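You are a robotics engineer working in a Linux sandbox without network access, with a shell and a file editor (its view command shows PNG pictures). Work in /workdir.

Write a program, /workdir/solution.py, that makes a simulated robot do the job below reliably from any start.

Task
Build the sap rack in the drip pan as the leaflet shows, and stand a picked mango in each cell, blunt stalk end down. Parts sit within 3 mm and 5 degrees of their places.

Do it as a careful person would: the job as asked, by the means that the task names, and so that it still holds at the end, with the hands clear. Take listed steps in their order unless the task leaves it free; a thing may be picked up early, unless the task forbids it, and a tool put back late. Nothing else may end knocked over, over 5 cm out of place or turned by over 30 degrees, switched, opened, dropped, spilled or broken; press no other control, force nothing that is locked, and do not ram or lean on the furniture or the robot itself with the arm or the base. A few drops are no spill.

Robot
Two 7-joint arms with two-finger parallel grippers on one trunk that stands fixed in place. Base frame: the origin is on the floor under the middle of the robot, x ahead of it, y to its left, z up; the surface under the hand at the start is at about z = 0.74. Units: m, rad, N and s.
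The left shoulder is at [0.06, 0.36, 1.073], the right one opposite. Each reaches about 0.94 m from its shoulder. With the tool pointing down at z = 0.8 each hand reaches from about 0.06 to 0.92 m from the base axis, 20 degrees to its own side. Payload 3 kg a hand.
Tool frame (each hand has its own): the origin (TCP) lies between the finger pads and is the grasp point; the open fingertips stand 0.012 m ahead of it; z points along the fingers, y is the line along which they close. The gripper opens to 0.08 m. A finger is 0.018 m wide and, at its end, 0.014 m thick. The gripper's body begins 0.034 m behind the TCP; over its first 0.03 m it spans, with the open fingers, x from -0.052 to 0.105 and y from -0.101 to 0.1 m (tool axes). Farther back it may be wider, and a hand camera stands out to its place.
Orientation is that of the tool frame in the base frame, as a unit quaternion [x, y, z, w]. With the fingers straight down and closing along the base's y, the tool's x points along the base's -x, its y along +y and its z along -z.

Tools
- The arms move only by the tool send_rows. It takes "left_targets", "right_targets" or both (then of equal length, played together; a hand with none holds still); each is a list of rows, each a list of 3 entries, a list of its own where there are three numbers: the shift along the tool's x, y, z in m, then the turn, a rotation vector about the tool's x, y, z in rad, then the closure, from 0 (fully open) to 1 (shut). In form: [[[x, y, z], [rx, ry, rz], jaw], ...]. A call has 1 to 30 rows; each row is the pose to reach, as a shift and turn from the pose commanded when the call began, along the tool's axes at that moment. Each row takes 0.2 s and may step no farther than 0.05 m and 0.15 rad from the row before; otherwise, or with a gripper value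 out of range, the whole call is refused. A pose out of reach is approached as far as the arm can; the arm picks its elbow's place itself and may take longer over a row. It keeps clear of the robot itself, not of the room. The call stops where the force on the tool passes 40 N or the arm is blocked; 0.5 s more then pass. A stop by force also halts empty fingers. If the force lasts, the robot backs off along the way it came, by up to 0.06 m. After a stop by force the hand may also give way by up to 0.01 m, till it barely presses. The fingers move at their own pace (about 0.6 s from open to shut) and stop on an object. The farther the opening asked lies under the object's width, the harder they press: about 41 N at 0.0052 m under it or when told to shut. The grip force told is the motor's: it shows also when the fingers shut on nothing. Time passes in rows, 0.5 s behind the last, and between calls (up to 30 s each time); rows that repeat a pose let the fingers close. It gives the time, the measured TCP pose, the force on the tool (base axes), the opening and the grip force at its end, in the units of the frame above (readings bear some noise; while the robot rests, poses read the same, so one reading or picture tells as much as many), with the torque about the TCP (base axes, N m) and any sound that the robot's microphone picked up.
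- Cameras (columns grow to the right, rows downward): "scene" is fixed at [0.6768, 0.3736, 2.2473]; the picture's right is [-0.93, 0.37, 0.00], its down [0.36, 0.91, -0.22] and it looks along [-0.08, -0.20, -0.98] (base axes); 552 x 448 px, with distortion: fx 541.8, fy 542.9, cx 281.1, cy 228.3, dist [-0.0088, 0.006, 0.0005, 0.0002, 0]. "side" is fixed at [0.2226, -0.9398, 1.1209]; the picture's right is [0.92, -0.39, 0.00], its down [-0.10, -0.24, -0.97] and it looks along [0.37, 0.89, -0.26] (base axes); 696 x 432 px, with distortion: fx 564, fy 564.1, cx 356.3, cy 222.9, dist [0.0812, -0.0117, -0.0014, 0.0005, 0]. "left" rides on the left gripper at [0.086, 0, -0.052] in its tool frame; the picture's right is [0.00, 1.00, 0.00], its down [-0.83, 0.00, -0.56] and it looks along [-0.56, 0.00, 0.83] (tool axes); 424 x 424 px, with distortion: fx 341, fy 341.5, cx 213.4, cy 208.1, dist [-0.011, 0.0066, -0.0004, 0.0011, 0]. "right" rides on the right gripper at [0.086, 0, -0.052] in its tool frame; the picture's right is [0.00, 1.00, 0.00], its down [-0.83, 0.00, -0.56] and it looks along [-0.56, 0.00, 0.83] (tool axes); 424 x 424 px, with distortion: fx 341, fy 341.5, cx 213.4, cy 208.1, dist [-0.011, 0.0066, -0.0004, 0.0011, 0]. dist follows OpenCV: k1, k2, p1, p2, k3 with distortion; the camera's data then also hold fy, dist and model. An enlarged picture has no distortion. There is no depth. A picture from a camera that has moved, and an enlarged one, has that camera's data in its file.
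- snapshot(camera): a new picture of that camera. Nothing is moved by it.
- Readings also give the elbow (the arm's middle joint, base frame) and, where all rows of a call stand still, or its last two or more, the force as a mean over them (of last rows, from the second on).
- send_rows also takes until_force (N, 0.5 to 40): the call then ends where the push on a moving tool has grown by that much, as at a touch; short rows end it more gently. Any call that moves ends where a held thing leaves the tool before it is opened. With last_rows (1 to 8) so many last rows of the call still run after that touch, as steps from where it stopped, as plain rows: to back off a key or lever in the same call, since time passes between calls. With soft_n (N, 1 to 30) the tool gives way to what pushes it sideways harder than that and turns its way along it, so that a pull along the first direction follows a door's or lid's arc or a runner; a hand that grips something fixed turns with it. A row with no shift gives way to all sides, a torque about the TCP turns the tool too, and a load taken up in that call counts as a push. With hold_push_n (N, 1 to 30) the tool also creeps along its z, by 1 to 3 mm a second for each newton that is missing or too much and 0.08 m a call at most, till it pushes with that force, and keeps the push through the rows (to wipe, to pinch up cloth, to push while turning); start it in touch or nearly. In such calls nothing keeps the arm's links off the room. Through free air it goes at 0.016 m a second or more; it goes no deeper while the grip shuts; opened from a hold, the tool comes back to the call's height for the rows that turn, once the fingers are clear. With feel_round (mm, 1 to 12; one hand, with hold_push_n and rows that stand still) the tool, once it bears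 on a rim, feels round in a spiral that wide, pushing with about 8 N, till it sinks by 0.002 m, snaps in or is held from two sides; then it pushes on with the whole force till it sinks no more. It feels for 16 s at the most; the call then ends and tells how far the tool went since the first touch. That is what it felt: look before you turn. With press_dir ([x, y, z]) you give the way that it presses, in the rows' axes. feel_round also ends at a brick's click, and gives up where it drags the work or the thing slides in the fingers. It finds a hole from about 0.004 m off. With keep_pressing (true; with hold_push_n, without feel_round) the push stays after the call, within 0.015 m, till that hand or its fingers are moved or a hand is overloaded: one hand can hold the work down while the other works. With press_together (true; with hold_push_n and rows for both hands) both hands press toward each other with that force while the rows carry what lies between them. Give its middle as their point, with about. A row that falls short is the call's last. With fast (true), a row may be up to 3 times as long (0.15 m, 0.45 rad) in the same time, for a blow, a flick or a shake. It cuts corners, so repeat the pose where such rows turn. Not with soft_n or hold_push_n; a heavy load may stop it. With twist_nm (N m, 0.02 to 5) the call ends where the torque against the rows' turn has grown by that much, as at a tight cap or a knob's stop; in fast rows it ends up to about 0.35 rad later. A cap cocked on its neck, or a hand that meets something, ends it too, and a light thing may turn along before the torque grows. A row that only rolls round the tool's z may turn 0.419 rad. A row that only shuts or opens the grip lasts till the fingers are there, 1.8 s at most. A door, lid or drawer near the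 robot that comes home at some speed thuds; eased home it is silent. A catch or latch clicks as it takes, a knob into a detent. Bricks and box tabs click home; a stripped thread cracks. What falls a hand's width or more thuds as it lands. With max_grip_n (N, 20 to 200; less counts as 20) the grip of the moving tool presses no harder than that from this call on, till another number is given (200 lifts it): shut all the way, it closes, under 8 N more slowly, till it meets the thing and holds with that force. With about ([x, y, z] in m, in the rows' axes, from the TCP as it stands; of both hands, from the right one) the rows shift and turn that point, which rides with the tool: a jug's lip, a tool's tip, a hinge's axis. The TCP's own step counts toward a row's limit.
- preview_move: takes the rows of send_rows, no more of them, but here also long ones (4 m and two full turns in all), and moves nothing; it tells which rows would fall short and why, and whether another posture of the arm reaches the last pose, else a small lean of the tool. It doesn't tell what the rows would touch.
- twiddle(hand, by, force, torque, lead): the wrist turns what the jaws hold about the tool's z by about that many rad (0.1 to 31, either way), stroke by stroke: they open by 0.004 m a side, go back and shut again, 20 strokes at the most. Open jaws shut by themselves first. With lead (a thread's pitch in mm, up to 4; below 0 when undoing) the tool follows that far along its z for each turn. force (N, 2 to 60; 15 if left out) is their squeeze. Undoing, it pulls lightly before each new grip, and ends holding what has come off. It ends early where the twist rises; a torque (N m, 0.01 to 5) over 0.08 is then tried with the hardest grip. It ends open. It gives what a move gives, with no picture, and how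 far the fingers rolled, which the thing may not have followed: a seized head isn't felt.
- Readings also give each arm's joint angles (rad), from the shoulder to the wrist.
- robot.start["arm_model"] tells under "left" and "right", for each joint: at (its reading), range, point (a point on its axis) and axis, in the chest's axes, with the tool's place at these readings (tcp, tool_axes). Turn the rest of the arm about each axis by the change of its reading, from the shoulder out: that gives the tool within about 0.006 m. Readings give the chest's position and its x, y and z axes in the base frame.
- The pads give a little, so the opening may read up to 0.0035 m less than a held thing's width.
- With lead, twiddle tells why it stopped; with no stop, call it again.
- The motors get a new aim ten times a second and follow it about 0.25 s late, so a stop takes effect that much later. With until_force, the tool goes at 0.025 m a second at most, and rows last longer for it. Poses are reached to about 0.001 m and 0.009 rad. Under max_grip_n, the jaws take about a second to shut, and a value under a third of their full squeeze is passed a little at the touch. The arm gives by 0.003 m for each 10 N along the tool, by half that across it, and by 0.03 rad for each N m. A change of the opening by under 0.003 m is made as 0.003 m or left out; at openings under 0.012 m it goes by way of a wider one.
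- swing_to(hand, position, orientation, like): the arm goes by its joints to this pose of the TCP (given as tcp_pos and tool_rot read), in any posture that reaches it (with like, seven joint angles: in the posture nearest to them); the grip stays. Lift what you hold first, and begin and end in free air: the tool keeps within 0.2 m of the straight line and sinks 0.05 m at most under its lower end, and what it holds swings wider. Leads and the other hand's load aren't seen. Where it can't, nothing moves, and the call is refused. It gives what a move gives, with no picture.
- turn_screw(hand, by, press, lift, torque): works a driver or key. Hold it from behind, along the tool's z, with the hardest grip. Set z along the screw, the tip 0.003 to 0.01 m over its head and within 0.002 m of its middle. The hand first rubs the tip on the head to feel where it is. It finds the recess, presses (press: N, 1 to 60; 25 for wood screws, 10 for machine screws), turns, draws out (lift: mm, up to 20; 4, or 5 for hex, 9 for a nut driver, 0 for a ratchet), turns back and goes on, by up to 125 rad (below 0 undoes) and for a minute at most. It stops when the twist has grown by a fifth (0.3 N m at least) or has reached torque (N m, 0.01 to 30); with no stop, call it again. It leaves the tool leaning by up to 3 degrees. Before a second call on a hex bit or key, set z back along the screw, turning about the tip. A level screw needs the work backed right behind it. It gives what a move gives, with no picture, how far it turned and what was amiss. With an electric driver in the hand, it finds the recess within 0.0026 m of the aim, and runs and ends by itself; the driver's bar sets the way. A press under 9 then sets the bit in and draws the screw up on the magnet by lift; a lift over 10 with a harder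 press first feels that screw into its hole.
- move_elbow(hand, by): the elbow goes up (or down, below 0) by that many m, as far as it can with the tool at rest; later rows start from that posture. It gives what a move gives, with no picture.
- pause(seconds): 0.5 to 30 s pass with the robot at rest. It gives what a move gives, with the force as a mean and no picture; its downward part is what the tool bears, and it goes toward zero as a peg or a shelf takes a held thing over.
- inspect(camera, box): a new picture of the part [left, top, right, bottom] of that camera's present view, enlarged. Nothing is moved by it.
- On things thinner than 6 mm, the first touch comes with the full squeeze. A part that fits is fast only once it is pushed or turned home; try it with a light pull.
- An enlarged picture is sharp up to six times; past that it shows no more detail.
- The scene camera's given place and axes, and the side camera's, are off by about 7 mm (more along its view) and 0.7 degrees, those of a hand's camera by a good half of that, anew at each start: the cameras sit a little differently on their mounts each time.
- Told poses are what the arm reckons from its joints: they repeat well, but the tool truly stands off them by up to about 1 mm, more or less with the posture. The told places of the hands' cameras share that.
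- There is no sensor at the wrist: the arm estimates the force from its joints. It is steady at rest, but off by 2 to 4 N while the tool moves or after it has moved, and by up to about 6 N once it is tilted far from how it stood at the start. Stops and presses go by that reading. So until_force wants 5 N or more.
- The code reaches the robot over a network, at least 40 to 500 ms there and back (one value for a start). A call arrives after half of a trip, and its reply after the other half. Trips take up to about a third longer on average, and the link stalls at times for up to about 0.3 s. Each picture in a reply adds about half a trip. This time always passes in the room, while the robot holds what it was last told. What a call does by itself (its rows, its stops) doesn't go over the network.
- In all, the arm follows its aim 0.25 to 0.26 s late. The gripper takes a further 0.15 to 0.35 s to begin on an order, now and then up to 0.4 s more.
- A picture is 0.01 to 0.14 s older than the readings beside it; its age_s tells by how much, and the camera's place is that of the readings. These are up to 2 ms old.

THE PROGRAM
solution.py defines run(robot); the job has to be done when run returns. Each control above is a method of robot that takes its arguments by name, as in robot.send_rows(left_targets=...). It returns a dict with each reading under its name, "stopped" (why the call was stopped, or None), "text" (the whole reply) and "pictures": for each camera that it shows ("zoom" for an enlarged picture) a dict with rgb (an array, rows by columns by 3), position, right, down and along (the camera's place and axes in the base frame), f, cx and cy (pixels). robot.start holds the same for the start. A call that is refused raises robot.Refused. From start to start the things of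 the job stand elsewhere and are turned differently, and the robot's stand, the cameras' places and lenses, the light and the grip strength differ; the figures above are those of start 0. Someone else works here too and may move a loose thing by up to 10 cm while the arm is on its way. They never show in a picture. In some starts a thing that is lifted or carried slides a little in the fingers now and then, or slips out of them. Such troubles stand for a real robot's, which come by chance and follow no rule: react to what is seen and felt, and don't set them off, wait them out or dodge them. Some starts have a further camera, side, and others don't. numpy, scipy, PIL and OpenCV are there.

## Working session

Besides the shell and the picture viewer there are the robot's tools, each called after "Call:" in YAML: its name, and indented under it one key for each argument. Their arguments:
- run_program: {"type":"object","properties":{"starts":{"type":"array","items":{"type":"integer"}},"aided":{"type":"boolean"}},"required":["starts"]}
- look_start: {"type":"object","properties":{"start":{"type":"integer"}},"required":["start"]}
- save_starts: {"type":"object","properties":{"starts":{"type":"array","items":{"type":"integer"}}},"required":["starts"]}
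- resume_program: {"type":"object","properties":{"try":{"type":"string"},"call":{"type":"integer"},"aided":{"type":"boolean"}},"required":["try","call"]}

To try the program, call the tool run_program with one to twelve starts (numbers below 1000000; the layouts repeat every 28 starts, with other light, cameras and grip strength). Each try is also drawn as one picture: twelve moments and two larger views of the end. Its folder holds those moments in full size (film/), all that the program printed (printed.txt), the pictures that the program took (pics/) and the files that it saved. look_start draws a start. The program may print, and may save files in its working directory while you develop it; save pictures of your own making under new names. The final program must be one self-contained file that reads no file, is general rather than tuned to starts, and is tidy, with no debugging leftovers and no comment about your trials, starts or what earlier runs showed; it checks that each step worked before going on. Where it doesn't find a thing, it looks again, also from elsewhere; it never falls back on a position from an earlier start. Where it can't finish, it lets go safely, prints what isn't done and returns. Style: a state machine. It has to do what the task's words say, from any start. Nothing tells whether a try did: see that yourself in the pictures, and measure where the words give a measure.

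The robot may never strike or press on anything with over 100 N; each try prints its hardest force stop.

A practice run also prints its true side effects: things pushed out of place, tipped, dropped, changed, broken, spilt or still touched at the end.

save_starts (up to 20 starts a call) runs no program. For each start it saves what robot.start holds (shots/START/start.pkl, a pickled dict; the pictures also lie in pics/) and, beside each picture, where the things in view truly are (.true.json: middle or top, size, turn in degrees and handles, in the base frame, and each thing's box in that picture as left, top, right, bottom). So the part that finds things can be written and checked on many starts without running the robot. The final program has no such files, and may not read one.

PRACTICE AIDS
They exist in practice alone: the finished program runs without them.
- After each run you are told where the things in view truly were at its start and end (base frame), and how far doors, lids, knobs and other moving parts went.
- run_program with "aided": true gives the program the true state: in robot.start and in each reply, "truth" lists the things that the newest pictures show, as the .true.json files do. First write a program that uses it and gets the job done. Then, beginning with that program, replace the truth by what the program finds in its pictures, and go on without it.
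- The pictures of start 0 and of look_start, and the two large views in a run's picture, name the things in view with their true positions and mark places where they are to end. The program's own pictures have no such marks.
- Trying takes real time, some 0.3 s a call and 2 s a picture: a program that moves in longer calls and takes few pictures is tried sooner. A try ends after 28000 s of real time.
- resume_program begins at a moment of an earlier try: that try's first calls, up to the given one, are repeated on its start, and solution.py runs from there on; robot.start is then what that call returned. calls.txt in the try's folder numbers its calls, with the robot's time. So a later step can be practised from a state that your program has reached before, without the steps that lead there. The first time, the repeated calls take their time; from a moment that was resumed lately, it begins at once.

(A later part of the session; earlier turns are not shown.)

```bash
cd /workdir; cat src/f_job.py
```

```text
# ---------------------------------------------------------------- the job

CERTAIN, SURE, UNSURE, FAINT = 0.55, 0.45, 0.3, 0.15    # shares of a thing's outline that a fit has confirmed
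IN_STORE = leeway(2, 0.5, 0.3, 1.5, 0.3, 0.5)
IN_RACK = leeway(2, 2, 3, 2, 2, 2)
IN_PLACE = leeway(0.7, 0.7, 0.7, 0.5, 0.5, 0.5)
IN_SLOTS = leeway(0.01, 0.3, 3, 0.01, 2, 0.1)
LYING = leeway(10, 10, 0.5, 0.2, 0.5, 8)
ANYHOW = leeway(5, 5, 5, 10, 10, 10)
UNMOVED = leeway(1.5, 1.5, 0.4, 0.1, 0.1, 0.4)
IN_HAND = {MANGO: leeway(3, 1, 3, 3, 5, 3), ROD: leeway(2, 0.15, 1, 0.01, 2, 0.2)}
BY_ITS_EDGES = leeway(2, 2, 2, 3, 2, 5)
FLAT_IN_HAND = leeway(2, 0.15, 2, 0.3, 2, 0.2)


def seat_of(body):
    """The number of the seat that a thing in the pan's frame sits well in, or None."""
    for seat, frame in enumerate(body.kind.seats):
        middle = body.kind.corners.mean(axis=0)
        off = apply(body.frame, middle) - apply(frame, middle)
        along, across = (body.frame[:3, :2] * frame[:3, :2]).sum(axis=0)
        if body.kind is MANGO:
            sits = abs(off[:2]).max() < 18 * MM and abs(off[2]) < 12 * MM and along > np.cos(28 * DEG)
        elif body.kind is ROD:
            sits = np.linalg.norm(off) < 4.5 * MM and abs(along) > np.cos(1.4 * DEG)
        else:
            sits = np.linalg.norm(off) < 3 * MM and min(abs(along), abs(across)) > np.cos(4.5 * DEG)
        if sits:
            return seat
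    return None


class State(Enum):
    SURVEY = auto()
    CALIBRATE = auto()
    TAKE_STOCK = auto()
    CHOOSE = auto()
    APPROACH = auto()
    GRASP = auto()
    STRAIGHTEN = auto()
    DRAG = auto()
    HAND_OVER = auto()
    CARRY = auto()
    INSERT = auto()
    LAY_DOWN = auto()
    RELEASE = auto()
    CHECK = auto()
    INSPECT = auto()
    RECOVER = auto()
    FINISH = auto()
    DONE = auto()


class Job:
    """The state machine. Each state is the method of its name and gives the next state."""
    MOST_SETBACKS, MOST_PLANS = 12, 60
    MOST_LEAN = 15 * DEG

    def __init__(self, robot):
        self.arms = Link(robot).arms
        self.room = Room(self.arms)
        self.plan = self.backdrop = None
        self.views = []
        self.doubtful = []      # loose things that the rack may wall in
        self.amiss = []         # parts that sit badly under others
        self.tries_left = [3] * len(MANGO.seats)    # to straighten the mango in each cell
        self.calibrated = self.watching = False
        self.setbacks = self.plans = self.failed_inserts = 0

    def run(self):
        state = State.SURVEY
        while state is not State.DONE:
            try:
                state = getattr(self, state.name.lower())()
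            except Setback as setback:
                print(f"{state.name.lower()}: {setback}")
                self.setbacks += 1
                state = State.RECOVER if self.setbacks <= self.MOST_SETBACKS else State.FINISH

    @property
    def pan(self):
        return self.room.pan

    @property
    def free_arms(self):
        return [arm for arm in self.arms if not arm.riders]

    @property
    def slumped(self):
        """The mangoes that lean far in their cells and may yet be straightened."""
        return [body for body in self.room.all(MANGO) if body.seat is not None and self.tries_left[body.seat]
                and -body.frame[2, 0] < np.cos(self.MOST_LEAN)]

    def take_turn(self, arm):
        """Get the other arm out of this one's way. If this one hems it in, this one makes room first."""
        try:
            self.room.park(arm.other)
        except NoWay:
            self.room.park(arm)
            self.room.park(arm.other)

    # ------------------------------------------------------------ finding things

    def survey(self):
        """Look the table over from above, from other places after each setback, and find what stands on it."""
        self.views = []
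        wander = 0.04 * np.sin(self.setbacks * np.array([2.0, 1.3, 0]))
        spots = [(0.45, 0.36), (0.72, 0.36), (0.72, 0.1), (0.45, 0.1)]
        if len(self.free_arms) == 1:
            spots += [(0.45, -0.16), (0.72, -0.16)]
        for arm in self.free_arms[::-1]:
            self.take_turn(arm)
            arm.set_opening(arm.WIDE if self.calibrated else arm.HALF_OPEN)
            tools = [arm.aim(turn(y=12 * DEG) @ POINT_DOWN, wander + (x, arm.side * y, TABLE), 0.56) for x, y in spots]
            views = [arm.look() for tool in tools if self.room.visit(arm, [tool])]
            if not views:
                raise Setback(f"the {arm.name} camera can't be brought over the table")
            if not self.calibrated:
                arm.cast = colour_cast([view.picture for view in views])
                for view in views:
                    view.classify()
                find_mount(views)
            self.views += views
        if self.calibrated:
            return State.TAKE_STOCK
        self.room.bodies, table = [], TableMap(self.views)
        for kind in FIXTURES:
            self.find_fixture(kind, table)
        return State.CALIBRATE

    def best_views(self, body, count=2):
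        def off_centre(view):
            return np.linalg.norm(view.project(body.corners)[0] - view.centre + (0, 40), axis=1).max()

        return sorted(self.views, key=off_centre)[:count]

    def lock_on(self, body, views):
        """Fit a thing that is roughly placed on the table. Its parallel edges can be mistaken for each other."""
        search(body, nearby(body, 15 * MM, 6 * DEG, 3 * MM), views, self.room.bodies)
        starts = [body.frame @ shift(x * MM) for x in ((0, -6, 6) if body.kind is PAN else (0,))]
        return best_fit(body, ON_TABLE, starts, views, self.room.bodies)

    def find_fixture(self, kind, table):
        """Find the pan, the leaflet or a store with its parts, anywhere on the table."""
        body = Body(kind, np.eye(4))
        body.riders = [Body(part, frame, body) for part, frame in STORES.get(kind, ())]
        yaws = np.arange(*{PAN: (0, 180), LEAFLET: (-120, -60)}.get(kind, (0, 360)), 3) * DEG
        results = []
        for x, y, yaw in table.find(*FOOTPRINTS[kind], 3, yaws, apart=0.02):
            body.frame = level(x, y, TABLE, yaw)
            results.append((self.lock_on(body, self.best_views(body)), body.frame))
        share, body.frame = max(results, key=lambda result: result[0], default=(0, body.frame))
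        if share < UNSURE:
            raise Setback(f"the {kind.name} was not found")
        self.room.bodies += [body] + body.riders

    def calibrate(self):
        """Find how each camera sits on its hand, from all round the parts that wait near it."""
        stores = self.room.all(STAND) + self.room.all(REST)
        for arm in self.arms:
            self.take_turn(arm)
            store = max(stores, key=lambda body: arm.side * body.pose[1, 3])
            views = []
            for roll in (-70, 0, 70):
                tools = [arm.aim(turn(z=(roll + extra) * DEG) @ turn(y=12 * DEG) @ POINT_DOWN,
                                 store.pose[:3, 3] + 0.04 * UP, 0.3) for extra in (0, -0.4 * roll)]
                if any(self.room.visit(arm, [tool]) for tool in tools):
                    views.append(arm.look())
            if not views:
                raise Setback(f"the {arm.name} camera can't be brought over the {store.kind.name}")
            for reaches in (COARSE, ROUGH, ROUGH, ROUGH):
                search(store, nearby(store, 8 * MM, 2 * DEG, 2 * MM), views, self.room.bodies)
                if fit({store: ON_TABLE}, views, self.room.bodies, reaches, calibrate=True)[store] > 0.7:
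                    break
            views += [view for view in self.views if view.arm is arm]
            shares = fit({store: ON_TABLE, self.pan: ON_TABLE}, views, self.room.bodies, calibrate=True)
            if shares[store] < SURE:
                raise Setback(f"the {arm.name} camera could not be calibrated")
        self.calibrated = True
        return State.TAKE_STOCK

    def take_stock(self):
        """Find everything in the survey's views: where it was before or, failing that, where it can have got to."""
        room, table = self.room, TableMap(self.views)
        for kind in FIXTURES:
            self.follow_fixture(*room.all(kind))
        rack_views = self.close_views(self.pan)
        self.examine_rack(rack_views)
        for body in [body for kind in LEAFLET_ORDER for body in room.loose(kind)]:
            if body.base is None or (body.base not in self.arms + [self.pan]
                                     and self.find_in_slot(body, self.best_views(body)) < SURE):
                room.forget(body)
        self.find_in_rack(rack_views)
        self.find_mangoes(table, (0,))
        for kind in filter(room.missing, PARTS):
            self.find_parts(kind, rack_views + self.close_views(room.store_of(kind)))
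        self.find_mangoes(table, (0.09, 0.06, 0.03))
        self.doubtful = [body for kind in LEAFLET_ORDER for body in room.loose(kind)]
        return State.CHOOSE

    def follow_fixture(self, body):
        """Find a thing again that may have been pushed aside. An empty store can't be told from the table."""
        if not body.pieces():
            return
        before = body.frame
        results = [(self.lock_on(body, self.best_views(body)), body.frame)]
        if results[0][0] < SURE:
            body.frame = before
            search(body, nearby(body, 0.13, 45 * DEG, 8 * MM), self.best_views(body), self.room.bodies)
            results.append((self.lock_on(body, self.best_views(body)), body.frame))
        share, body.frame = max(results, key=lambda result: result[0])
        if share < UNSURE:
            body.frame = before
            if body.kind not in STORES:
                raise Setback(f"the {body.kind.name} was not found")

    def find_in_slot(self, body, views):
        """Measure a part in its slot of a store, and give the share."""
        places = slid(body, body.pose, 45 * MM, 0, 0) if body.kind is ROD else rocked(body)
        return trace(body, IN_STORE, places, views, self.room.bodies)

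    def find_parts(self, kind, close_views):
        """Find missing parts in the slots of their store or, with more proof, wherever they have fallen."""
        room, leaflet = self.room, self.room.all(LEAFLET)[0]
        while room.missing(kind):
            found = []
            for frame in room.empty_slots(kind):
                body = Body(kind, frame, room.store_of(kind))
                share = self.find_in_slot(body, self.best_views(body) + close_views)
                if share > SURE:
                    found.append((share + 0.1, body))
            views = self.views + close_views
            for frame in (RodHunt(views, room.bodies) if kind is ROD else Hunt(kind, views, room.bodies)).best():
                body = Body(kind, frame)
                share = fit({body: ANYHOW}, self.best_views(body) + close_views, room.bodies)[body]
                body.frame = shift(z=max(TABLE - body.corners[:, 2].min(), 0)) @ body.frame
                if (share > (UNSURE if kind is ROD else CERTAIN)
                        and distances(body.middle[None], 0, leaflet.slabs, floor=0) > 0.01):
                    found.append((share, body))
            if not found:
                return
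            room.add(max(found, key=lambda result: result[0])[1])

    def find_in_rack(self, views):
        """Find what has fallen into a seat of the step at hand."""
        room = self.room
        for kind in room.steps_left()[:1]:
            for seat in room.free_seats(kind):
                body = Body(kind, kind.seats[seat], self.pan)
                needed = SURE if kind is MANGO else CERTAIN
                if room.missing(kind) and self.review(body, views) > needed and room.is_new(body):
                    room.add(body)

    def find_in_cell(self, mango, views):
        """Measure a mango in the rack; if that leaves doubt, try it every way round in its cell. Gives the share."""
        scene = self.room.bodies
        share = fit({mango: ANYHOW}, views, scene)[mango]
        if share < 0.8:
            starts, seat = [mango.frame], min(MANGO.seats, key=lambda frame: gap(frame, mango.frame)[0])
            for angle in range(0, 360, 45):
                mango.frame = shift(z=-4 * MM) @ spun(seat, angle * DEG)
                search(mango, leaning(mango), views, scene)
                starts.append(mango.frame)
            share = best_fit(mango, ANYHOW, starts, views, scene)
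        return share

    def find_mangoes(self, table, rises):
        """Find the mangoes that lie on the table or, having fallen on something, so far above it."""
        footprint, height = FOOTPRINTS[MANGO]
        for rise in rises:
            for x, y, yaw in table.find(footprint, height + rise, 12, np.arange(0, 180, 10) * DEG):
                body = Body(MANGO, shift(z=rise) @ lying_mango(x, y, yaw, False))
                if (self.room.missing(MANGO) and self.room.clearance(body) > 10 * MM
                        and self.identify(body, self.best_views(body), tilted=rise > 0) > SURE
                        and self.room.clearance(body) > 18 * MM):
                    self.room.add(body)

    def identify(self, mango, views, tilted=False):
        """Find which way round a mango lies, near where it is thought to be. Gives the share."""
        scene, start, starts = self.room.bodies, mango.frame, []
        for end, flipped in product((0, np.pi), (False, True)):
            mango.frame = lying_mango(*start[:2, 3], heading(start) + end, flipped)
            frames, shifts, blur = nearby(mango, 24 * MM, 45 * DEG, 4 * MM)
            if tilted:
                frames = [pose(frame[:3, :3], start[:3, 3]) @ turn(y=pitch)
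                          for frame in frames[::3] for pitch in span(75 * DEG, 15 * DEG)]
                shifts = grid(*[span(18 * MM, 6 * MM)] * 3)
            search(mango, (frames, shifts, blur), views, scene)
            starts.append(mango.frame)
        return best_fit(mango, ANYHOW if tilted else LYING, starts, views, scene)

    def close_views(self, body):
        """Views of the pan or a store from over each of its two sides, by the hand that is free and nearest."""
        arm = max(self.free_arms, key=lambda arm: arm.side * body.pose[1, 3])
        self.take_turn(arm)
        arm.set_opening(arm.WIDE)
        return [arm.look() for side in (-1, 1) if self.room.overlook(arm, body, side)]

    def examine_rack(self, views):
        """Measure the pan and what is in it, but for the rods that were seen to go in: they hardly show."""
        room, self.amiss = self.room, []
        if not views or self.lock_on(self.pan, views) < SURE:
            raise Setback("the drip pan is not seen where it was")
        for body in [body for body in self.pan.riders if body.kind is not ROD or body.seat is None]:
            seat, frame = body.seat, body.frame
            gone = self.review(body, views) < (CERTAIN if seat is None else FAINT)
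            if seat is not None and room.locked(body.kind):
< truncated lines 308-354 >
... self.slumped[0]
            self.tries_left[mango.seat] -= 1
            self.plan = room.straightening(mango)
            if self.plan:
                return State.APPROACH
        kinds = room.steps_left()
        if not kinds:
            return State.INSPECT
        if self.plans > self.MOST_PLANS:
            return State.FINISH
        for body in [body for arm in self.arms for body in arm.riders]:
            if body.kind is kinds[0] and self.failed_inserts < 2:
                self.plan = room.next_move(body.kind)
            self.plan = (self.plan or room.detour(body, room.free_seats(body.kind))
                         or room.plan(body, room.spare_places(body)))
            if not self.plan and body.kind not in FLAT_PARTS:
                raise Setback(f"there is no way to put the {body.kind.name} down")
            return State.CARRY if self.plan else State.HAND_OVER
        fallen = sorted((body for kind in PARTS for body in room.all(kind) if body.base is None),
                        key=lambda body: -body.middle[2])
        self.plan = next(filter(None, map(room.rescue, fallen)), None)
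        if self.plan:
            return State.APPROACH
        if not room.loose(kinds[0]):
            raise Setback(f"one {kinds[0].name} is missing")
        self.doubtful = [body for body in self.doubtful if body.kind in kinds[1:]
                         and room.cost_to_seat(body, room.free_seats(body.kind)) > 2 * AWKWARD]
        detours = (room.detour(body, room.free_seats(body.kind)) for body in self.doubtful)
        self.plan = next(filter(None, detours), None) or room.next_move(kinds[0])
        if not self.plan:
            raise Setback(f"there is no way to bring the next {kinds[0].name} to the rack")
        return State.APPROACH

    # ------------------------------------------------------------ taking a thing

    def approach(self):
        """Come down over the thing, measuring it on the way. If it lies otherwise than planned, plan anew."""
        arm, body, grip = self.plan.arm, self.plan.body, self.plan.grip
        planned = body.pose
        self.take_turn(arm)
        arm.set_opening(grip.width + grip.play)
        self.room.travel(arm, self.plan.over_thing)
        for height in (HOVER, 0.05):
            arm.glide(grip.on(body, height))
            self.measure_target(body, [arm.look((body.base or body).corners)])
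            distance, angle = gap(planned, body.pose)
            if distance > 10 * MM or angle > 10 * DEG or not arm.reaches(grip.on(body)):
                arm.glide(shift(z=HOVER - height) @ arm.pose)
                return State.CHOOSE
        return State.GRASP if grip.width else State.DRAG

    def measure_target(self, body, views):
        """Measure the thing that is about to be taken, with as much leeway as its place gives it."""
        scene = self.room.bodies
        if body.base:
            self.confirm(body.base, ON_TABLE, views)
        if body.kind is ROD:
            if body.base is not self.pan:   # in the rack, it shows no more from above than the slots tell
                fit({body: IN_STORE}, views, scene, FINE)
        elif body.base and body.base is not self.pan:
            if self.find_in_slot(body, views) < CERTAIN:
                raise Setback(f"the {body.kind.name} is not in its slot")
        elif body.kind in FLAT_PARTS:
            self.confirm(body, IN_RACK if body.base else ANYHOW, views)
        elif body.base or body.pose[2, 3] > TABLE + 0.03:
            self.confirm(body, ANYHOW, views)
        else:
            if body.kind is MANGO and fit({body: LYING}, views, scene)[body] < 0.7:
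                self.identify(body, views)
            self.confirm(body, LYING, views)

    def grasp(self):
        """Close the fingers on the thing and lift it straight out."""
        arm, body, grip = self.plan.arm, self.plan.body, self.plan.grip
        tool, lifted, near, high = (grip.on(body, height) for height in (0, 0.025, 0.04, HOVER))
        arm.settle(near)
        arm.glide(tool, 5 * MM, until_force=TOUCH)
        arm.settle(tool)
        arm.take(body, grip)
        self.failed_inserts = 0
        if body.seat is not None:
            return State.STRAIGHTEN
        arm.glide(lifted, 5 * MM, until_force=2 * TOUCH)
        arm.glide(high)
        return State.CARRY if self.plan.goal else State.HAND_OVER

    def straighten(self):
        """Turn a slumped mango upright as far as it goes easily. Drawn out aslant, it would take a divider along."""
        self.plan.body.seat, self.watching = None, False
        self.plan.arm.line(self.tool_at_goal(-2 * MM), 5 * MM, until_force=TOUCH)
        return State.RELEASE

    def drag(self):
        """Press the shut fingertips on a fallen part, draw it out into the open and look where it has got to."""
        arm, body, grip = self.plan.arm, self.plan.body, self.plan.grip
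        arm.glide(grip.on(body, 0.02))
        if not arm.line(grip.on(body, -0.01), 2.5 * MM, until_force=TOUCH):
            raise Setback(f"the fingertips did not meet the {body.kind.name}")
        arm.line(self.plan.goal.pose @ inverse(body.pose) @ arm.pose, 4 * MM, hold_push_n=TOUCH)
        arm.glide(shift(z=HOVER) @ arm.pose)
        return State.SURVEY

    def hand_over(self):
        """Pass a part that can't be put anywhere as it is held to the other hand, which takes it by its faces."""
        (body,) = [body for arm in self.arms for body in arm.riders]
        giver, taker, grip = body.base, body.base.other, self.room.second_grip(body)
        self.take_turn(giver)
        taker.set_opening(grip.width + 2 * grip.play)
        self.room.meet(body, grip)
        for back in (HOVER, 0.05):
            taker.glide(grip.on(body) @ shift(z=-back), 0.01)
            places = slid(body, giver.pose, 10 * MM, 5 * MM, 30 * DEG)
            if not giver.holds or trace(body, BY_ITS_EDGES, places, [taker.look()], self.room.bodies) < UNSURE:
                raise Setback(f"the {body.kind.name} is not seen in the {giver.name} hand")
        taker.settle(grip.on(body) @ shift(z=-0.03))
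        taker.glide(grip.on(body), 5 * MM, until_force=TOUCH)
        taker.take(body, grip)
        self.failed_inserts = 0
        self.withdraw(giver)
        return State.CHOOSE

    # ------------------------------------------------------------ placing it

    def tool_at_goal(self, height=0.0):
        return shift(z=height) @ self.plan.goal.pose @ inverse(self.plan.body.frame)

    def look_at_load(self):
        """Pictures of the thing in the hand and of its goal, from that hand and from the watching one."""
        arm, body, goal = self.plan.arm, self.plan.body, self.plan.goal
        views = [arm.look()]
        if self.watching:
            views.append(arm.other.look(np.r_[body.corners, apply(goal.pose, body.kind.corners)], 0.04))
        return views

    def telling(self, views):
        """A rod mirrors what is round it: its outline shows only in how it changes the watcher's picture."""
        if self.plan.body.kind is not ROD:
            return views
        return [view.changes(self.backdrop) for view in views if view.arm is not self.plan.arm]

    def keep_hold(self):
        """See that the load is still between the fingers."""
        arm, body = self.plan.arm, self.plan.body
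        if not arm.holds:
            raise Setback(f"the {body.kind.name} has slipped out of the fingers")
        if body.kind is MANGO:
            arm.tighten()

    def measure_load(self):
        """Find how the thing lies in the fingers, and where its goal is."""
        arm, body, goal = self.plan.arm, self.plan.body, self.plan.goal
        self.keep_hold()
        views = self.look_at_load()
        if goal.base.pieces() and (self.watching or body.kind is not MANGO):
            self.confirm(goal.base, UNMOVED, views)
        views = self.telling(views)
        load = Body(GRIPPED_MANGO if body.kind is MANGO else body.kind, body.frame, arm)
        scene = [other for other in self.room.bodies if other is not body]
        places = slid(load, arm.pose, 20 * MM, 15 * MM, (81 if body.kind is MANGO else 45) * DEG)
        if views and trace(load, IN_HAND.get(body.kind, FLAT_IN_HAND), places, views, scene) > UNSURE:
            body.frame = load.frame

    def carry(self):
        """Bring the thing over its goal. If it has shifted in the fingers, plan anew."""
        arm, body, goal = self.plan.arm, self.plan.body, self.plan.goal
        self.keep_hold()
        self.take_turn(arm)
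        self.room.travel(arm, self.plan.over_goal)
        arm.glide(self.tool_at_goal(HOVER))
        if goal.base is None:
            return State.LAY_DOWN
        self.watching = self.room.watch(arm, apply(goal.pose, body.kind.corners).mean(axis=0))
        if body.kind is ROD:
            self.backdrop = self.look_at_load()[-1]
            return State.INSERT
        self.measure_load()
        distance, angle = gap(inverse(body.frame), self.plan.grip.frame)
        return State.CHOOSE if distance > 5 * MM or angle > 5 * DEG else State.INSERT

    def insert(self):
        """Lower the thing into its place; where it lands on an edge, try again a little aside."""
        arm, body, goal = self.plan.arm, self.plan.body, self.plan.goal
        entry = body.kind.entry
        self.failed_inserts += 1
        for aside in (0, 1, -1, 2, -2):
            arm.glide(self.tool_at_goal(entry + 8 * MM))
            self.measure_load()
            place = goal.pose @ shift(aside * MM * (body.kind is not MANGO))
            arm.settle(shift(z=entry + 4 * MM) @ place @ inverse(body.frame))
            way = [place @ step for step in body.kind.way_in if goal.base is self.pan]
            if all(map(self.lower, way + [shift(z=-0.7 * MM) @ place])):
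                return State.RELEASE
            arm.glide(shift(z=0.01) @ arm.pose, 5 * MM)
        raise Setback(f"the {body.kind.name} does not go into its place")

    def lower(self, place):
        """Lead the load to this pose till it meets something. Gives whether it got down far enough."""
        arm, body = self.plan.arm, self.plan.body
        arm.line(place @ inverse(body.frame), 2.5 * MM, until_force=TOUCH)
        return body.pose[2, 3] - place[2, 3] < (7 if body.kind is MANGO else 2.7) * MM

    def lay_down(self):
        """Lower a mango onto the table. If it hangs tilted, the table turns it back between the fingers."""
        arm, tool = self.plan.arm, self.tool_at_goal()
        self.keep_hold()
        arm.line(shift(z=-2 * MM) @ tool, 5 * MM, until_force=TOUCH)
        if gap(arm.pose, tool)[0] > 16 * MM:
            raise Setback("the mango does not come to lie on the table")
        return State.RELEASE

    def release(self):
        """Open the fingers and draw them straight up."""
        arm, body, goal = self.plan.arm, self.plan.body, self.plan.goal
        body.rebase(goal.base)
        body.seat = goal.seat
        self.doubtful = [other for other in self.doubtful if other is not body]
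        if goal.seat is None or body.kind is not MANGO:
            body.pose = goal.resting
        arm.set_opening(arm.opening + 0.01)
        arm.glide(shift(z=0.04) @ arm.pose, 5 * MM, until_force=TOUCH)
        arm.glide(shift(z=HOVER - 0.04) @ arm.pose)
        return State.CHECK if goal.base is self.pan else State.CHOOSE

    def check(self):
        """See that the thing sits in its seat. If it sits badly, it counts as loose and is taken again."""
        arm, body = self.plan.arm, self.plan.body
        views = self.look_at_load()
        self.take_turn(arm)
        if self.room.overlook(arm, self.pan):
            views.insert(0, arm.look())
        self.confirm(self.pan, UNMOVED, views)
        views = self.telling(views)
        if views and self.review(body, views) < UNSURE:
            body.seat = None
            raise Setback(f"the {body.kind.name} is not seen in its place")
        return State.CHOOSE

    # ------------------------------------------------------------ trouble and the end

    def inspect(self):
        """See that all still sits as it should."""
        self.examine_rack(self.close_views(self.pan))
        if any(self.room.missing(kind) for kind in LEAFLET_ORDER):
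            raise Setback("something has left the rack")
        return State.CHOOSE if self.room.steps_left() or self.slumped else State.FINISH

    def recover(self):
        """Back away from the trouble, so as to look at everything anew."""
        if self.plan:
            self.plan.arm.grudges += [(posture, 2) for posture in (self.plan.over_thing, self.plan.over_goal)
                                      if posture is not None]
            self.plan = None
        for arm in self.arms:
            self.withdraw(arm)
        return State.SURVEY

    def withdraw(self, arm):
        """Forget a load that is gone, let go of anything else, and get clear of the other hand and the things."""
        if arm.riders and not arm.holds:
            self.room.forget(*arm.riders)
        if not arm.riders and arm.squeeze > 1.5:
            arm.set_opening(arm.opening + 0.01)
        if not arm.riders and gap(arm.pose, arm.other.pose)[0] < 1.2 * HOVER:
            arm.line(arm.pose @ shift(z=-HOVER), 0.01, until_force=2 * TOUCH)
        rise = TABLE + 0.24 - arm.pose[2, 3]
        if rise > 0.01:
            arm.line(shift(z=min(rise, HOVER)) @ arm.pose, 0.01, until_force=2 * TOUCH)

    def set_down(self, arm, body):
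        """Let go of a load once it rests on something: in a spare place, or anywhere on the table."""
        room = self.room
        self.take_turn(arm)
        plan = room.plan(body, room.spare_places(body))
        spare = [shift(z=HOVER) @ plan.goal.pose @ inverse(body.frame)] if plan else []
        anywhere = [pose(arm.pose[:3, :3], (x, y, TABLE + 2 * HOVER)) for x, y in room.free_spots(body)]
        any(room.visit(arm, tools) for tools in (spare, anywhere) if tools)
        drop = body.corners[:, 2].min() - TABLE + 0.02
        if not arm.line(shift(z=-drop) @ arm.pose, 5 * MM, until_force=TOUCH):
            raise Setback(f"there is nothing to set the {body.kind.name} down on")
        body.rebase(None)
        self.withdraw(arm)

    def finish(self):
        """Leave the hands empty and clear, and tell what is not done."""
        for arm in self.arms:
            with suppress(Setback):
                self.withdraw(arm)
                for body in list(arm.riders):
                    self.set_down(arm, body)
        for arm in self.arms:
            with suppress(Setback):
                self.room.park(arm)
        undone = [kind.name for kind in LEAFLET_ORDER for _ in self.room.free_seats(kind)]
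        undone += [body.kind.name for body in self.amiss]
        if undone:
            print(f"Not seen in place: {', '.join(undone)}.")
        else:
            print("The rack is built and the mangoes stand in it.")
        return State.DONE


def run(robot):
    Job(robot).run()
```

```bash
cd /workdir; sed -n 300,362p src/f_job.py; cat src/d_arm.py
```

```text
        """Measure the pan and what is in it, but for the rods that were seen to go in: they hardly show."""
        room, self.amiss = self.room, []
        if not views or self.lock_on(self.pan, views) < SURE:
            raise Setback("the drip pan is not seen where it was")
        for body in [body for body in self.pan.riders if body.kind is not ROD or body.seat is None]:
            seat, frame = body.seat, body.frame
            gone = self.review(body, views) < (CERTAIN if seat is None else FAINT)
            if seat is not None and room.locked(body.kind):
                if gone or body.seat is None:
                    self.amiss.append(body)
                body.seat, body.frame = seat, frame
            elif gone:
                room.forget(body)

    def review(self, body, views):
        """Measure a thing in the rack, and give the share. Only a clear sight changes what is thought of it."""
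        before, scene = body.frame, self.room.bodies
        if body.kind is MANGO:
            share = self.find_in_cell(body, views)
        elif body.kind is ROD:
            share = trace(body, IN_SLOTS, slid(body, body.pose, 0, 35 * MM, 13 * DEG), views, scene)
        else:
            share = trace(body, IN_RACK, slid(body, body.pose, 15 * MM, 20 * MM, 9 * DEG), views, scene)
        if share <= SURE:
            body.frame = before
        elif body.seat is None or body.kind not in FLAT_PARTS or self.has_moved(body, before, views):
            body.seat = seat_of(body)
        if body.seat is not None and body.kind is not MANGO:
            body.frame = body.kind.seats[body.seat]
        return share

    def has_moved(self, body, before, views):
        """Whether a part's new frame fits clearly better than its old one. Seen edge on, it fits anywhere."""
        others = [other for other in self.room.bodies if other is not body]
        old, new = (fit({probe: IN_PLACE}, views, others, FINE)[probe]
                    for probe in (Body(body.kind, frame, body.base) for frame in (before, body.frame)))
        return new > old + 0.08

    def confirm(self, body, freedom, views):
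        """Fit a thing to new pictures; it has to be about where it was thought to be."""
        before = body.frame
        if fit({body: freedom}, views, self.room.bodies)[body] < (UNSURE + SURE) / 2:
            body.frame = before
            raise Setback(f"the {body.kind.name} is not where it was")
        for view in views:
            view.told = view.tool

    # ------------------------------------------------------------ planning

    def choose(self):
        """Plan the next step; but first deal with what has slumped, is held, has fallen or would be walled in."""
        room, self.plan = self.room, None
        self.plans += 1
        while self.slumped and self.free_arms == self.arms:
            mango = self.slumped[0]
            self.tries_left[mango.seat] -= 1
            self.plan = room.straightening(mango)
            if self.plan:
                return State.APPROACH
        kinds = room.steps_left()
        if not kinds:
            return State.INSPECT
        if self.plans > self.MOST_PLANS:
# ---------------------------------------------------------------- arms

class Chain:
    """An arm's kinematics, for many postures at once."""
    EASY = np.array([0, 0.2, 0, 2.0, 0, 0.9, -0.785])
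    STRAIN = np.array([0.3, 0.3, 1.0, 0.1, 0.3, 0.1, 0.05])
    SEEDS = np.array([[swivel, 0.3, 0, 2.0, wrist, 0.9, roll] for roll in (-2.9, -0.8, 1.3)
                      for swivel, wrist in ((0, 0), (0.6, -1.2), (0.6, 1.2))])

    def __init__(self, model, chest):
        self.home = np.array(model["at"])
        self.low, self.high = np.array(model["range"]).T
        self.low[3] = 0.55      # at a straighter elbow the arm has no reach to spare
        self.axes, self.points = unit(np.array(model["axis"])), np.array(model["point"]) + chest
        self.tool = pose(Rotation.from_matrix(np.array(model["tool_axes"]).T).as_matrix(),
                         np.array(model["tcp"]) + chest)

    def forward(self, joints):
        """Tool poses, and the joints' axes and places."""
        frames = np.tile(np.eye(4), (len(joints), 1, 1))
        axes, points = [], []
        for axis, point, angle in zip(self.axes, self.points, (joints - self.home).T):
            axes.append(frames[:, :3, :3] @ axis)
            points.append(frames[:, :3, :3] @ point + frames[:, :3, 3])
            skew, angle = np.cross(np.eye(3), axis), angle[:, None, None]
            frames[:, :3, :3] @= np.eye(3) + np.sin(angle) * skew + (1 - np.cos(angle)) * (skew @ skew)
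            frames[:, :3, 3] = points[-1] - frames[:, :3, :3] @ point
        return frames @ self.tool, np.stack(axes, axis=1), np.stack(points, axis=1)

    def follow(self, targets, joints, steps=12, ease=0.0):
        """Postures that reach the targets from those given, and their costs (inf: out of reach)."""
        for step in range(steps + 1):
            tools, axes, points = self.forward(joints)
            twist = Rotation.from_matrix(targets[:, :3, :3] @ tools[:, :3, :3].transpose(0, 2, 1))
            error = np.c_[targets[:, :3, 3] - tools[:, :3, 3], 0.3 * twist.as_rotvec()]
            if step == steps:
                break
            slopes = np.concatenate([np.cross(axes, tools[:, None, :3, 3] - points), 0.3 * axes], axis=2)
            drift = self.STRAIN * (self.EASY - joints) + 3 * (
                np.maximum(self.low + 0.4 - joints, 0) - np.maximum(joints - self.high + 0.4, 0))
            drift *= ease * (step < steps - 6)
            rest = error - (drift[:, None] @ slopes)[:, 0]
            change = drift + (slopes @ np.linalg.solve(
                slopes.transpose(0, 2, 1) @ slopes + 3e-4 * np.eye(6), rest[..., None]))[..., 0]
            change /= np.maximum(1, abs(change).max(axis=1, keepdims=True) / 0.4)
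            joints = np.clip(joints + change, self.low, self.high)
        room = np.minimum(joints - self.low, self.high - joints).min(axis=1)
        wrung, wrist_straight = abs(joints[:, 0]) - 1.5, 0.25 - joints[:, 5]
        cost = ((self.STRAIN * (joints - self.EASY) ** 2).sum(axis=1)
                + (15, 4, 4) @ np.maximum([0.35 - room, wrung, wrist_straight], 0))
        return joints, np.where((np.linalg.norm(error, axis=1) < MM) & (room > 0.15), cost, np.inf)

    def solve(self, targets):
        """The easiest posture for each target, and its cost."""
        count, rows = len(self.SEEDS), np.arange(len(targets))
        joints, cost = self.follow(np.repeat(targets, count, axis=0),
                                   np.tile(self.SEEDS, (len(targets), 1)), steps=30, ease=0.3)
        best = rows * count + cost.reshape(-1, count).argmin(axis=1)
        return joints[best], cost[best]


def hand_balls(opening, side):
    """Centres and radii of balls that fill the hand and the wrist, in the tool frame."""
    half = opening / MM / 2
    rows = [(0, y, z, 20.5) for y in np.linspace(-85, 85, 13) for z in (-53, -70, -88)]
    rows += [(x, y, -41, 7) for x in (-11, 11) for y in np.linspace(-91, 91, 15)]
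    rows += [(-44, y, z, 10) for y in (-9, 9) for z in (-52, -72)]
    rows += [(92, y, -63, 19.5) for y in (-3, 3)] + [(x, 0, 0.4 * x - 105, 7) for x in (35, 50, 65)]
    rows += [(0, 0, z, 46) for z in (-140, -175, -210, -245)]
    rows += [(-45, 45 * side, -130, 34), (-62, 62 * side, -125, 31),
             (0, -70 * side, -120, 18), (0, -95 * side, -105, 18)]
    for finger in (-1, 1):
        rows += [(x, finger * (half + 7.5), z, 7.5) for x in (-3.5, 3.5) for z in (4.5, -3)]
        rows += [(0, finger * (half + 14), -13, 9), (0, finger * (half + 18), -25, 9.5)]
    return np.array(rows) * MM


def clearance(first, second):
    """For each pair of postures, the least distance between two sets of balls (centres, radii)."""
    apart = np.linalg.norm(first[0][..., None, :] - second[0][..., None, :, :], axis=-1)
    return (apart - first[1][:, None] - second[1]).min(axis=(-2, -1))


def distances(centres, radii, slabs, floor=TABLE):
    """For each set of balls, the least distance to the table and the slabs."""
    least = (centres[..., 2] - radii).min(axis=-1) - floor
    for frame, half, rounding in slabs:
        outside = abs(apply(inverse(frame), centres)) - half
        apart = np.linalg.norm(np.maximum(outside, 0), axis=-1) + np.minimum(outside.max(axis=-1), 0)
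        least = np.minimum(least, (apart - radii).min(axis=-1) - rounding)
    return least


class Setback(Exception):
    """A step did not work out."""


class NoWay(Setback):
    """A move could not even begin."""


class Arm:
    """One arm with its gripper and camera. `link` holds the robot and its latest readings."""
    MOUNT = shift(0.086, 0, -0.052) @ turn(y=-34.2 * DEG) @ turn(z=90 * DEG)
    WIDE, HALF_OPEN = 0.08, 0.05

    def __init__(self, link, name):
        self.link, self.name = link, name
        self.side = 1 if name == "left" else -1
        start = link.robot.start
        self.chain = Chain(start["arm_model"][name], np.array(start["chest position"]))
        self.shoulder = self.chain.points[1]
        self.lens = start["pictures"][name]
        self.mount, self.cast = self.MOUNT, np.zeros(2)
        self.closure = self.load_width = 0.0
        self.riders = []
        self.grudges = []
        self.rest = self.chain.solve((shift(0.3, self.side * 0.58, TABLE + 0.44) @ POINT_DOWN)[None])[0][0]
        self.parked = self.bulk(self.rest)

    @property
    def other(self):
        return next(arm for arm in self.link.arms if arm is not self)

    def read(self, key):
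        return np.array(self.link.readings[f"{self.name}_{key}"])

    @property
    def pose(self):
        return pose(Rotation.from_quat(self.read("tool_rot")).as_matrix(), self.read("tcp_pos"))

    @property
    def joints(self):
        return self.read("joint angles")

    @property
    def opening(self):
        return float(self.read("gripper_width"))

    @property
    def squeeze(self):
        return float(self.read("grip_force"))

    def links(self, joints):
        """Centres and radii of balls that fill the forearm, for each posture."""
        _, axes, points = self.chain.forward(joints)
        elbow, wrist, hinge = points[:, 3], points[:, 5], axes[:, 5]
        centres = [elbow + (wrist - elbow) * f for f in np.linspace(0, 0.8, 6)]
        centres += [wrist - self.side * hinge * across - (wrist - elbow) * back
                    for across, back in ((0, 0), (0.07, 0), (0.07, 0.2), (0.05, 0.4))]
        return np.stack(centres, axis=1), np.array([0.075] * 3 + [0.06] * 3 + [0.058] * 4)

    def balls(self, joints, opening, load=()):
        """The same for the forearm, the hand and its load."""
        tools, (links, radii) = self.chain.forward(joints)[0], self.links(joints)
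        carried = np.concatenate([hand_balls(opening, self.side), np.reshape(load, (-1, 4))])
        centres = np.einsum("nij,kj->nki", tools[:, :3, :3], carried[:, :3]) + tools[:, None, :3, 3]
        return np.concatenate([centres, links], axis=1), np.r_[carried[:, 3], radii]

    def bulk(self, joints):
        """Balls round the arm in a posture, wide enough for the robot to let the other arm near them."""
        (tool,), _, (points,) = self.chain.forward(joints[None])
        elbow, wrist = points[3], points[5]
        return [ball(*point / MM, radius) for point, radius in (
            (self.shoulder, 205), (self.shoulder - 0.2 * UP, 150), (elbow, 150), ((elbow + wrist) / 2, 130),
            (wrist, 130), (apply(tool, (0, 0, -0.06)), 130))]

    def reluctance(self, postures):
        """A cost for postures like those that have led to trouble; half of it if only the wrist differs."""
        return sum(cost / 2 * (abs(postures - joints)[:, :count].max(axis=1) < 0.3)
                   for joints, cost in self.grudges for count in (4, 7))

    def reaches(self, tool):
        return np.isfinite(self.chain.solve(tool[None])[1][0])

    def load(self):
        return [(*apply(body.frame, row[:3]), row[3]) for body in self.riders for row in body.kind.balls]

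    def send(self, steps, **options):
        """Send shifts and turns as rows. Gives why they were stopped, or None."""
        rows = [[list(map(float, step[:3])), list(map(float, step[3:])), self.closure] for step in steps]
        return self.link.call("send_rows", **{f"{self.name}_targets": rows}, **options)["stopped"]

    def line(self, target, step=0.025, **options):
        """Move the tool straight to the target. Gives why it was stopped, or None."""
        while True:
            way = to_vector(inverse(self.pose) @ target)
            count = int(max(np.linalg.norm(way[:3]) / step, np.linalg.norm(way[3:]) / 0.1)) + 1
            stopped = self.send([way * i / count for i in range(1, min(count, 30) + 1)], **options)
            if stopped or count <= 30:
                return stopped

    def glide(self, target, step=0.025, **options):
        """Move straight through free air. A stop that leaves no force behind was noise in the reading."""
        force = self.read("force")
        for _ in range(3):
            stopped = self.line(target, step, **options)
            if gap(self.pose, target)[0] < 3 * MM:
                return
            if stopped and np.linalg.norm(self.read("force") - force) > 5:
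                break
        raise Setback(f"the {self.name} hand did not get to its goal: {stopped or 'it fell short'}")

    def settle(self, target):
        """Take up what is left of the way to a near target."""
        for _ in range(3):
            distance, angle = gap(self.pose, target)
            if distance < 0.35 * MM and angle < 0.2 * DEG:
                break
            self.glide(target, 0.01)

    def swing(self, joints, halvings=2):
        """Go to a posture by the joints; in shorter legs if the robot finds no way."""
        tool = self.chain.forward(joints[None])[0][0]
        try:
            reply = self.link.call("swing_to", hand=self.name, position=tool[:3, 3].tolist(),
                                   orientation=Rotation.from_matrix(tool[:3, :3]).as_quat().tolist(),
                                   like=joints.tolist())
        except NoWay:
            if not halvings or abs(joints - self.joints).max() < 0.2:
                raise
            self.swing((self.joints + joints) / 2, halvings - 1)
            self.swing(joints, halvings - 1)
            return
        if reply["stopped"]:
            raise Setback(f"the {self.name} arm was stopped: {reply['stopped']}")

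    def set_opening(self, width, **options):
        self.closure = float(np.clip(1 - width / self.WIDE, 0, 1))
        self.send(np.zeros((2, 6)), **options)

    def close_gently(self, width):
        """Take a soft thing with about 10 N. The fingers close in one go: a bare touch can make them snatch."""
        self.set_opening(width - 6.1 * MM, max_grip_n=20)
        self.tighten()

    def tighten(self):
        """Make a gentle grip that is too loose a little firmer, by the least steps that the gripper makes."""
        for _ in range(3):
            if self.squeeze < 6.5:
                self.set_opening(self.WIDE * (1 - self.closure) - (3.1 + (self.squeeze < 1.5)) * MM)

    def take(self, body, grip):
        """Close the fingers on a thing, which then rides with the hand."""
        self.load_width = grip.width
        if body.kind is MANGO:
            self.close_gently(grip.width)
        else:
            self.set_opening(0, max_grip_n=45)
        if not self.holds:
            raise Setback(f"the fingers missed the {body.kind.name}")
        body.rebase(self)
        body.frame = inverse(grip.frame)

    @property
    def holds(self):
        """Whether the fingers press on something as wide as what they took."""
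        return self.squeeze > 1.5 and abs(self.opening - self.load_width) < 0.2 * self.load_width + 1.5 * MM

    def aim(self, rotation, point, distance):
        """The tool pose with this orientation whose camera sees the point clear of the fingers."""
        seen_at = apply(self.mount, unit(np.array([0, -0.1, 1])) * distance)
        return pose(rotation[:3, :3], point - rotation[:3, :3] @ seen_at)

    def look(self, points=None, margin=0.012):
        """A picture of the whole view, or enlarged on the points."""
        size = np.array(self.lens["rgb"].shape[1::-1])
        low, high = np.zeros(2), size
        if points is not None:
            local = apply(inverse(self.pose @ self.mount), points)
            depth = np.maximum(local[:, 2:], 0.03)
            pixels = local[:, :2] / depth * self.lens["f"] + (self.lens["cx"], self.lens["cy"])
            border = margin * self.lens["f"] / depth
            low, high = np.clip((pixels - border).min(0), 0, size), np.clip((pixels + border).max(0), 0, size)
        half = max((high - low).max(), size.max() / 5) / 2
        middle = np.clip((low + high) / 2, half, size - half)
        box = [int(round(v)) for v in (*(middle - half), *(middle + half))]
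        reply = self.link.call("inspect", camera=self.name, box=box)
        return View(next(iter(reply["pictures"].values())), self)


class Link:
    """The robot and its latest readings."""

    def __init__(self, robot):
        self.robot, self.readings = robot, robot.start
        self.arms = [Arm(self, "right"), Arm(self, "left")]

    def call(self, control, **arguments):
        """Use a control and keep its readings. A refusal or a lost load is a setback."""
        try:
            reply = getattr(self.robot, control)(**arguments)
        except self.robot.Refused as refusal:
            raise NoWay(f"{control} was refused: {refusal}") from refusal
        if "left_tcp_pos" in reply:
            self.readings = reply
        if "left the tool" in (reply.get("stopped") or ""):
            raise Setback("a thing has slipped out of the fingers")
        return reply
```

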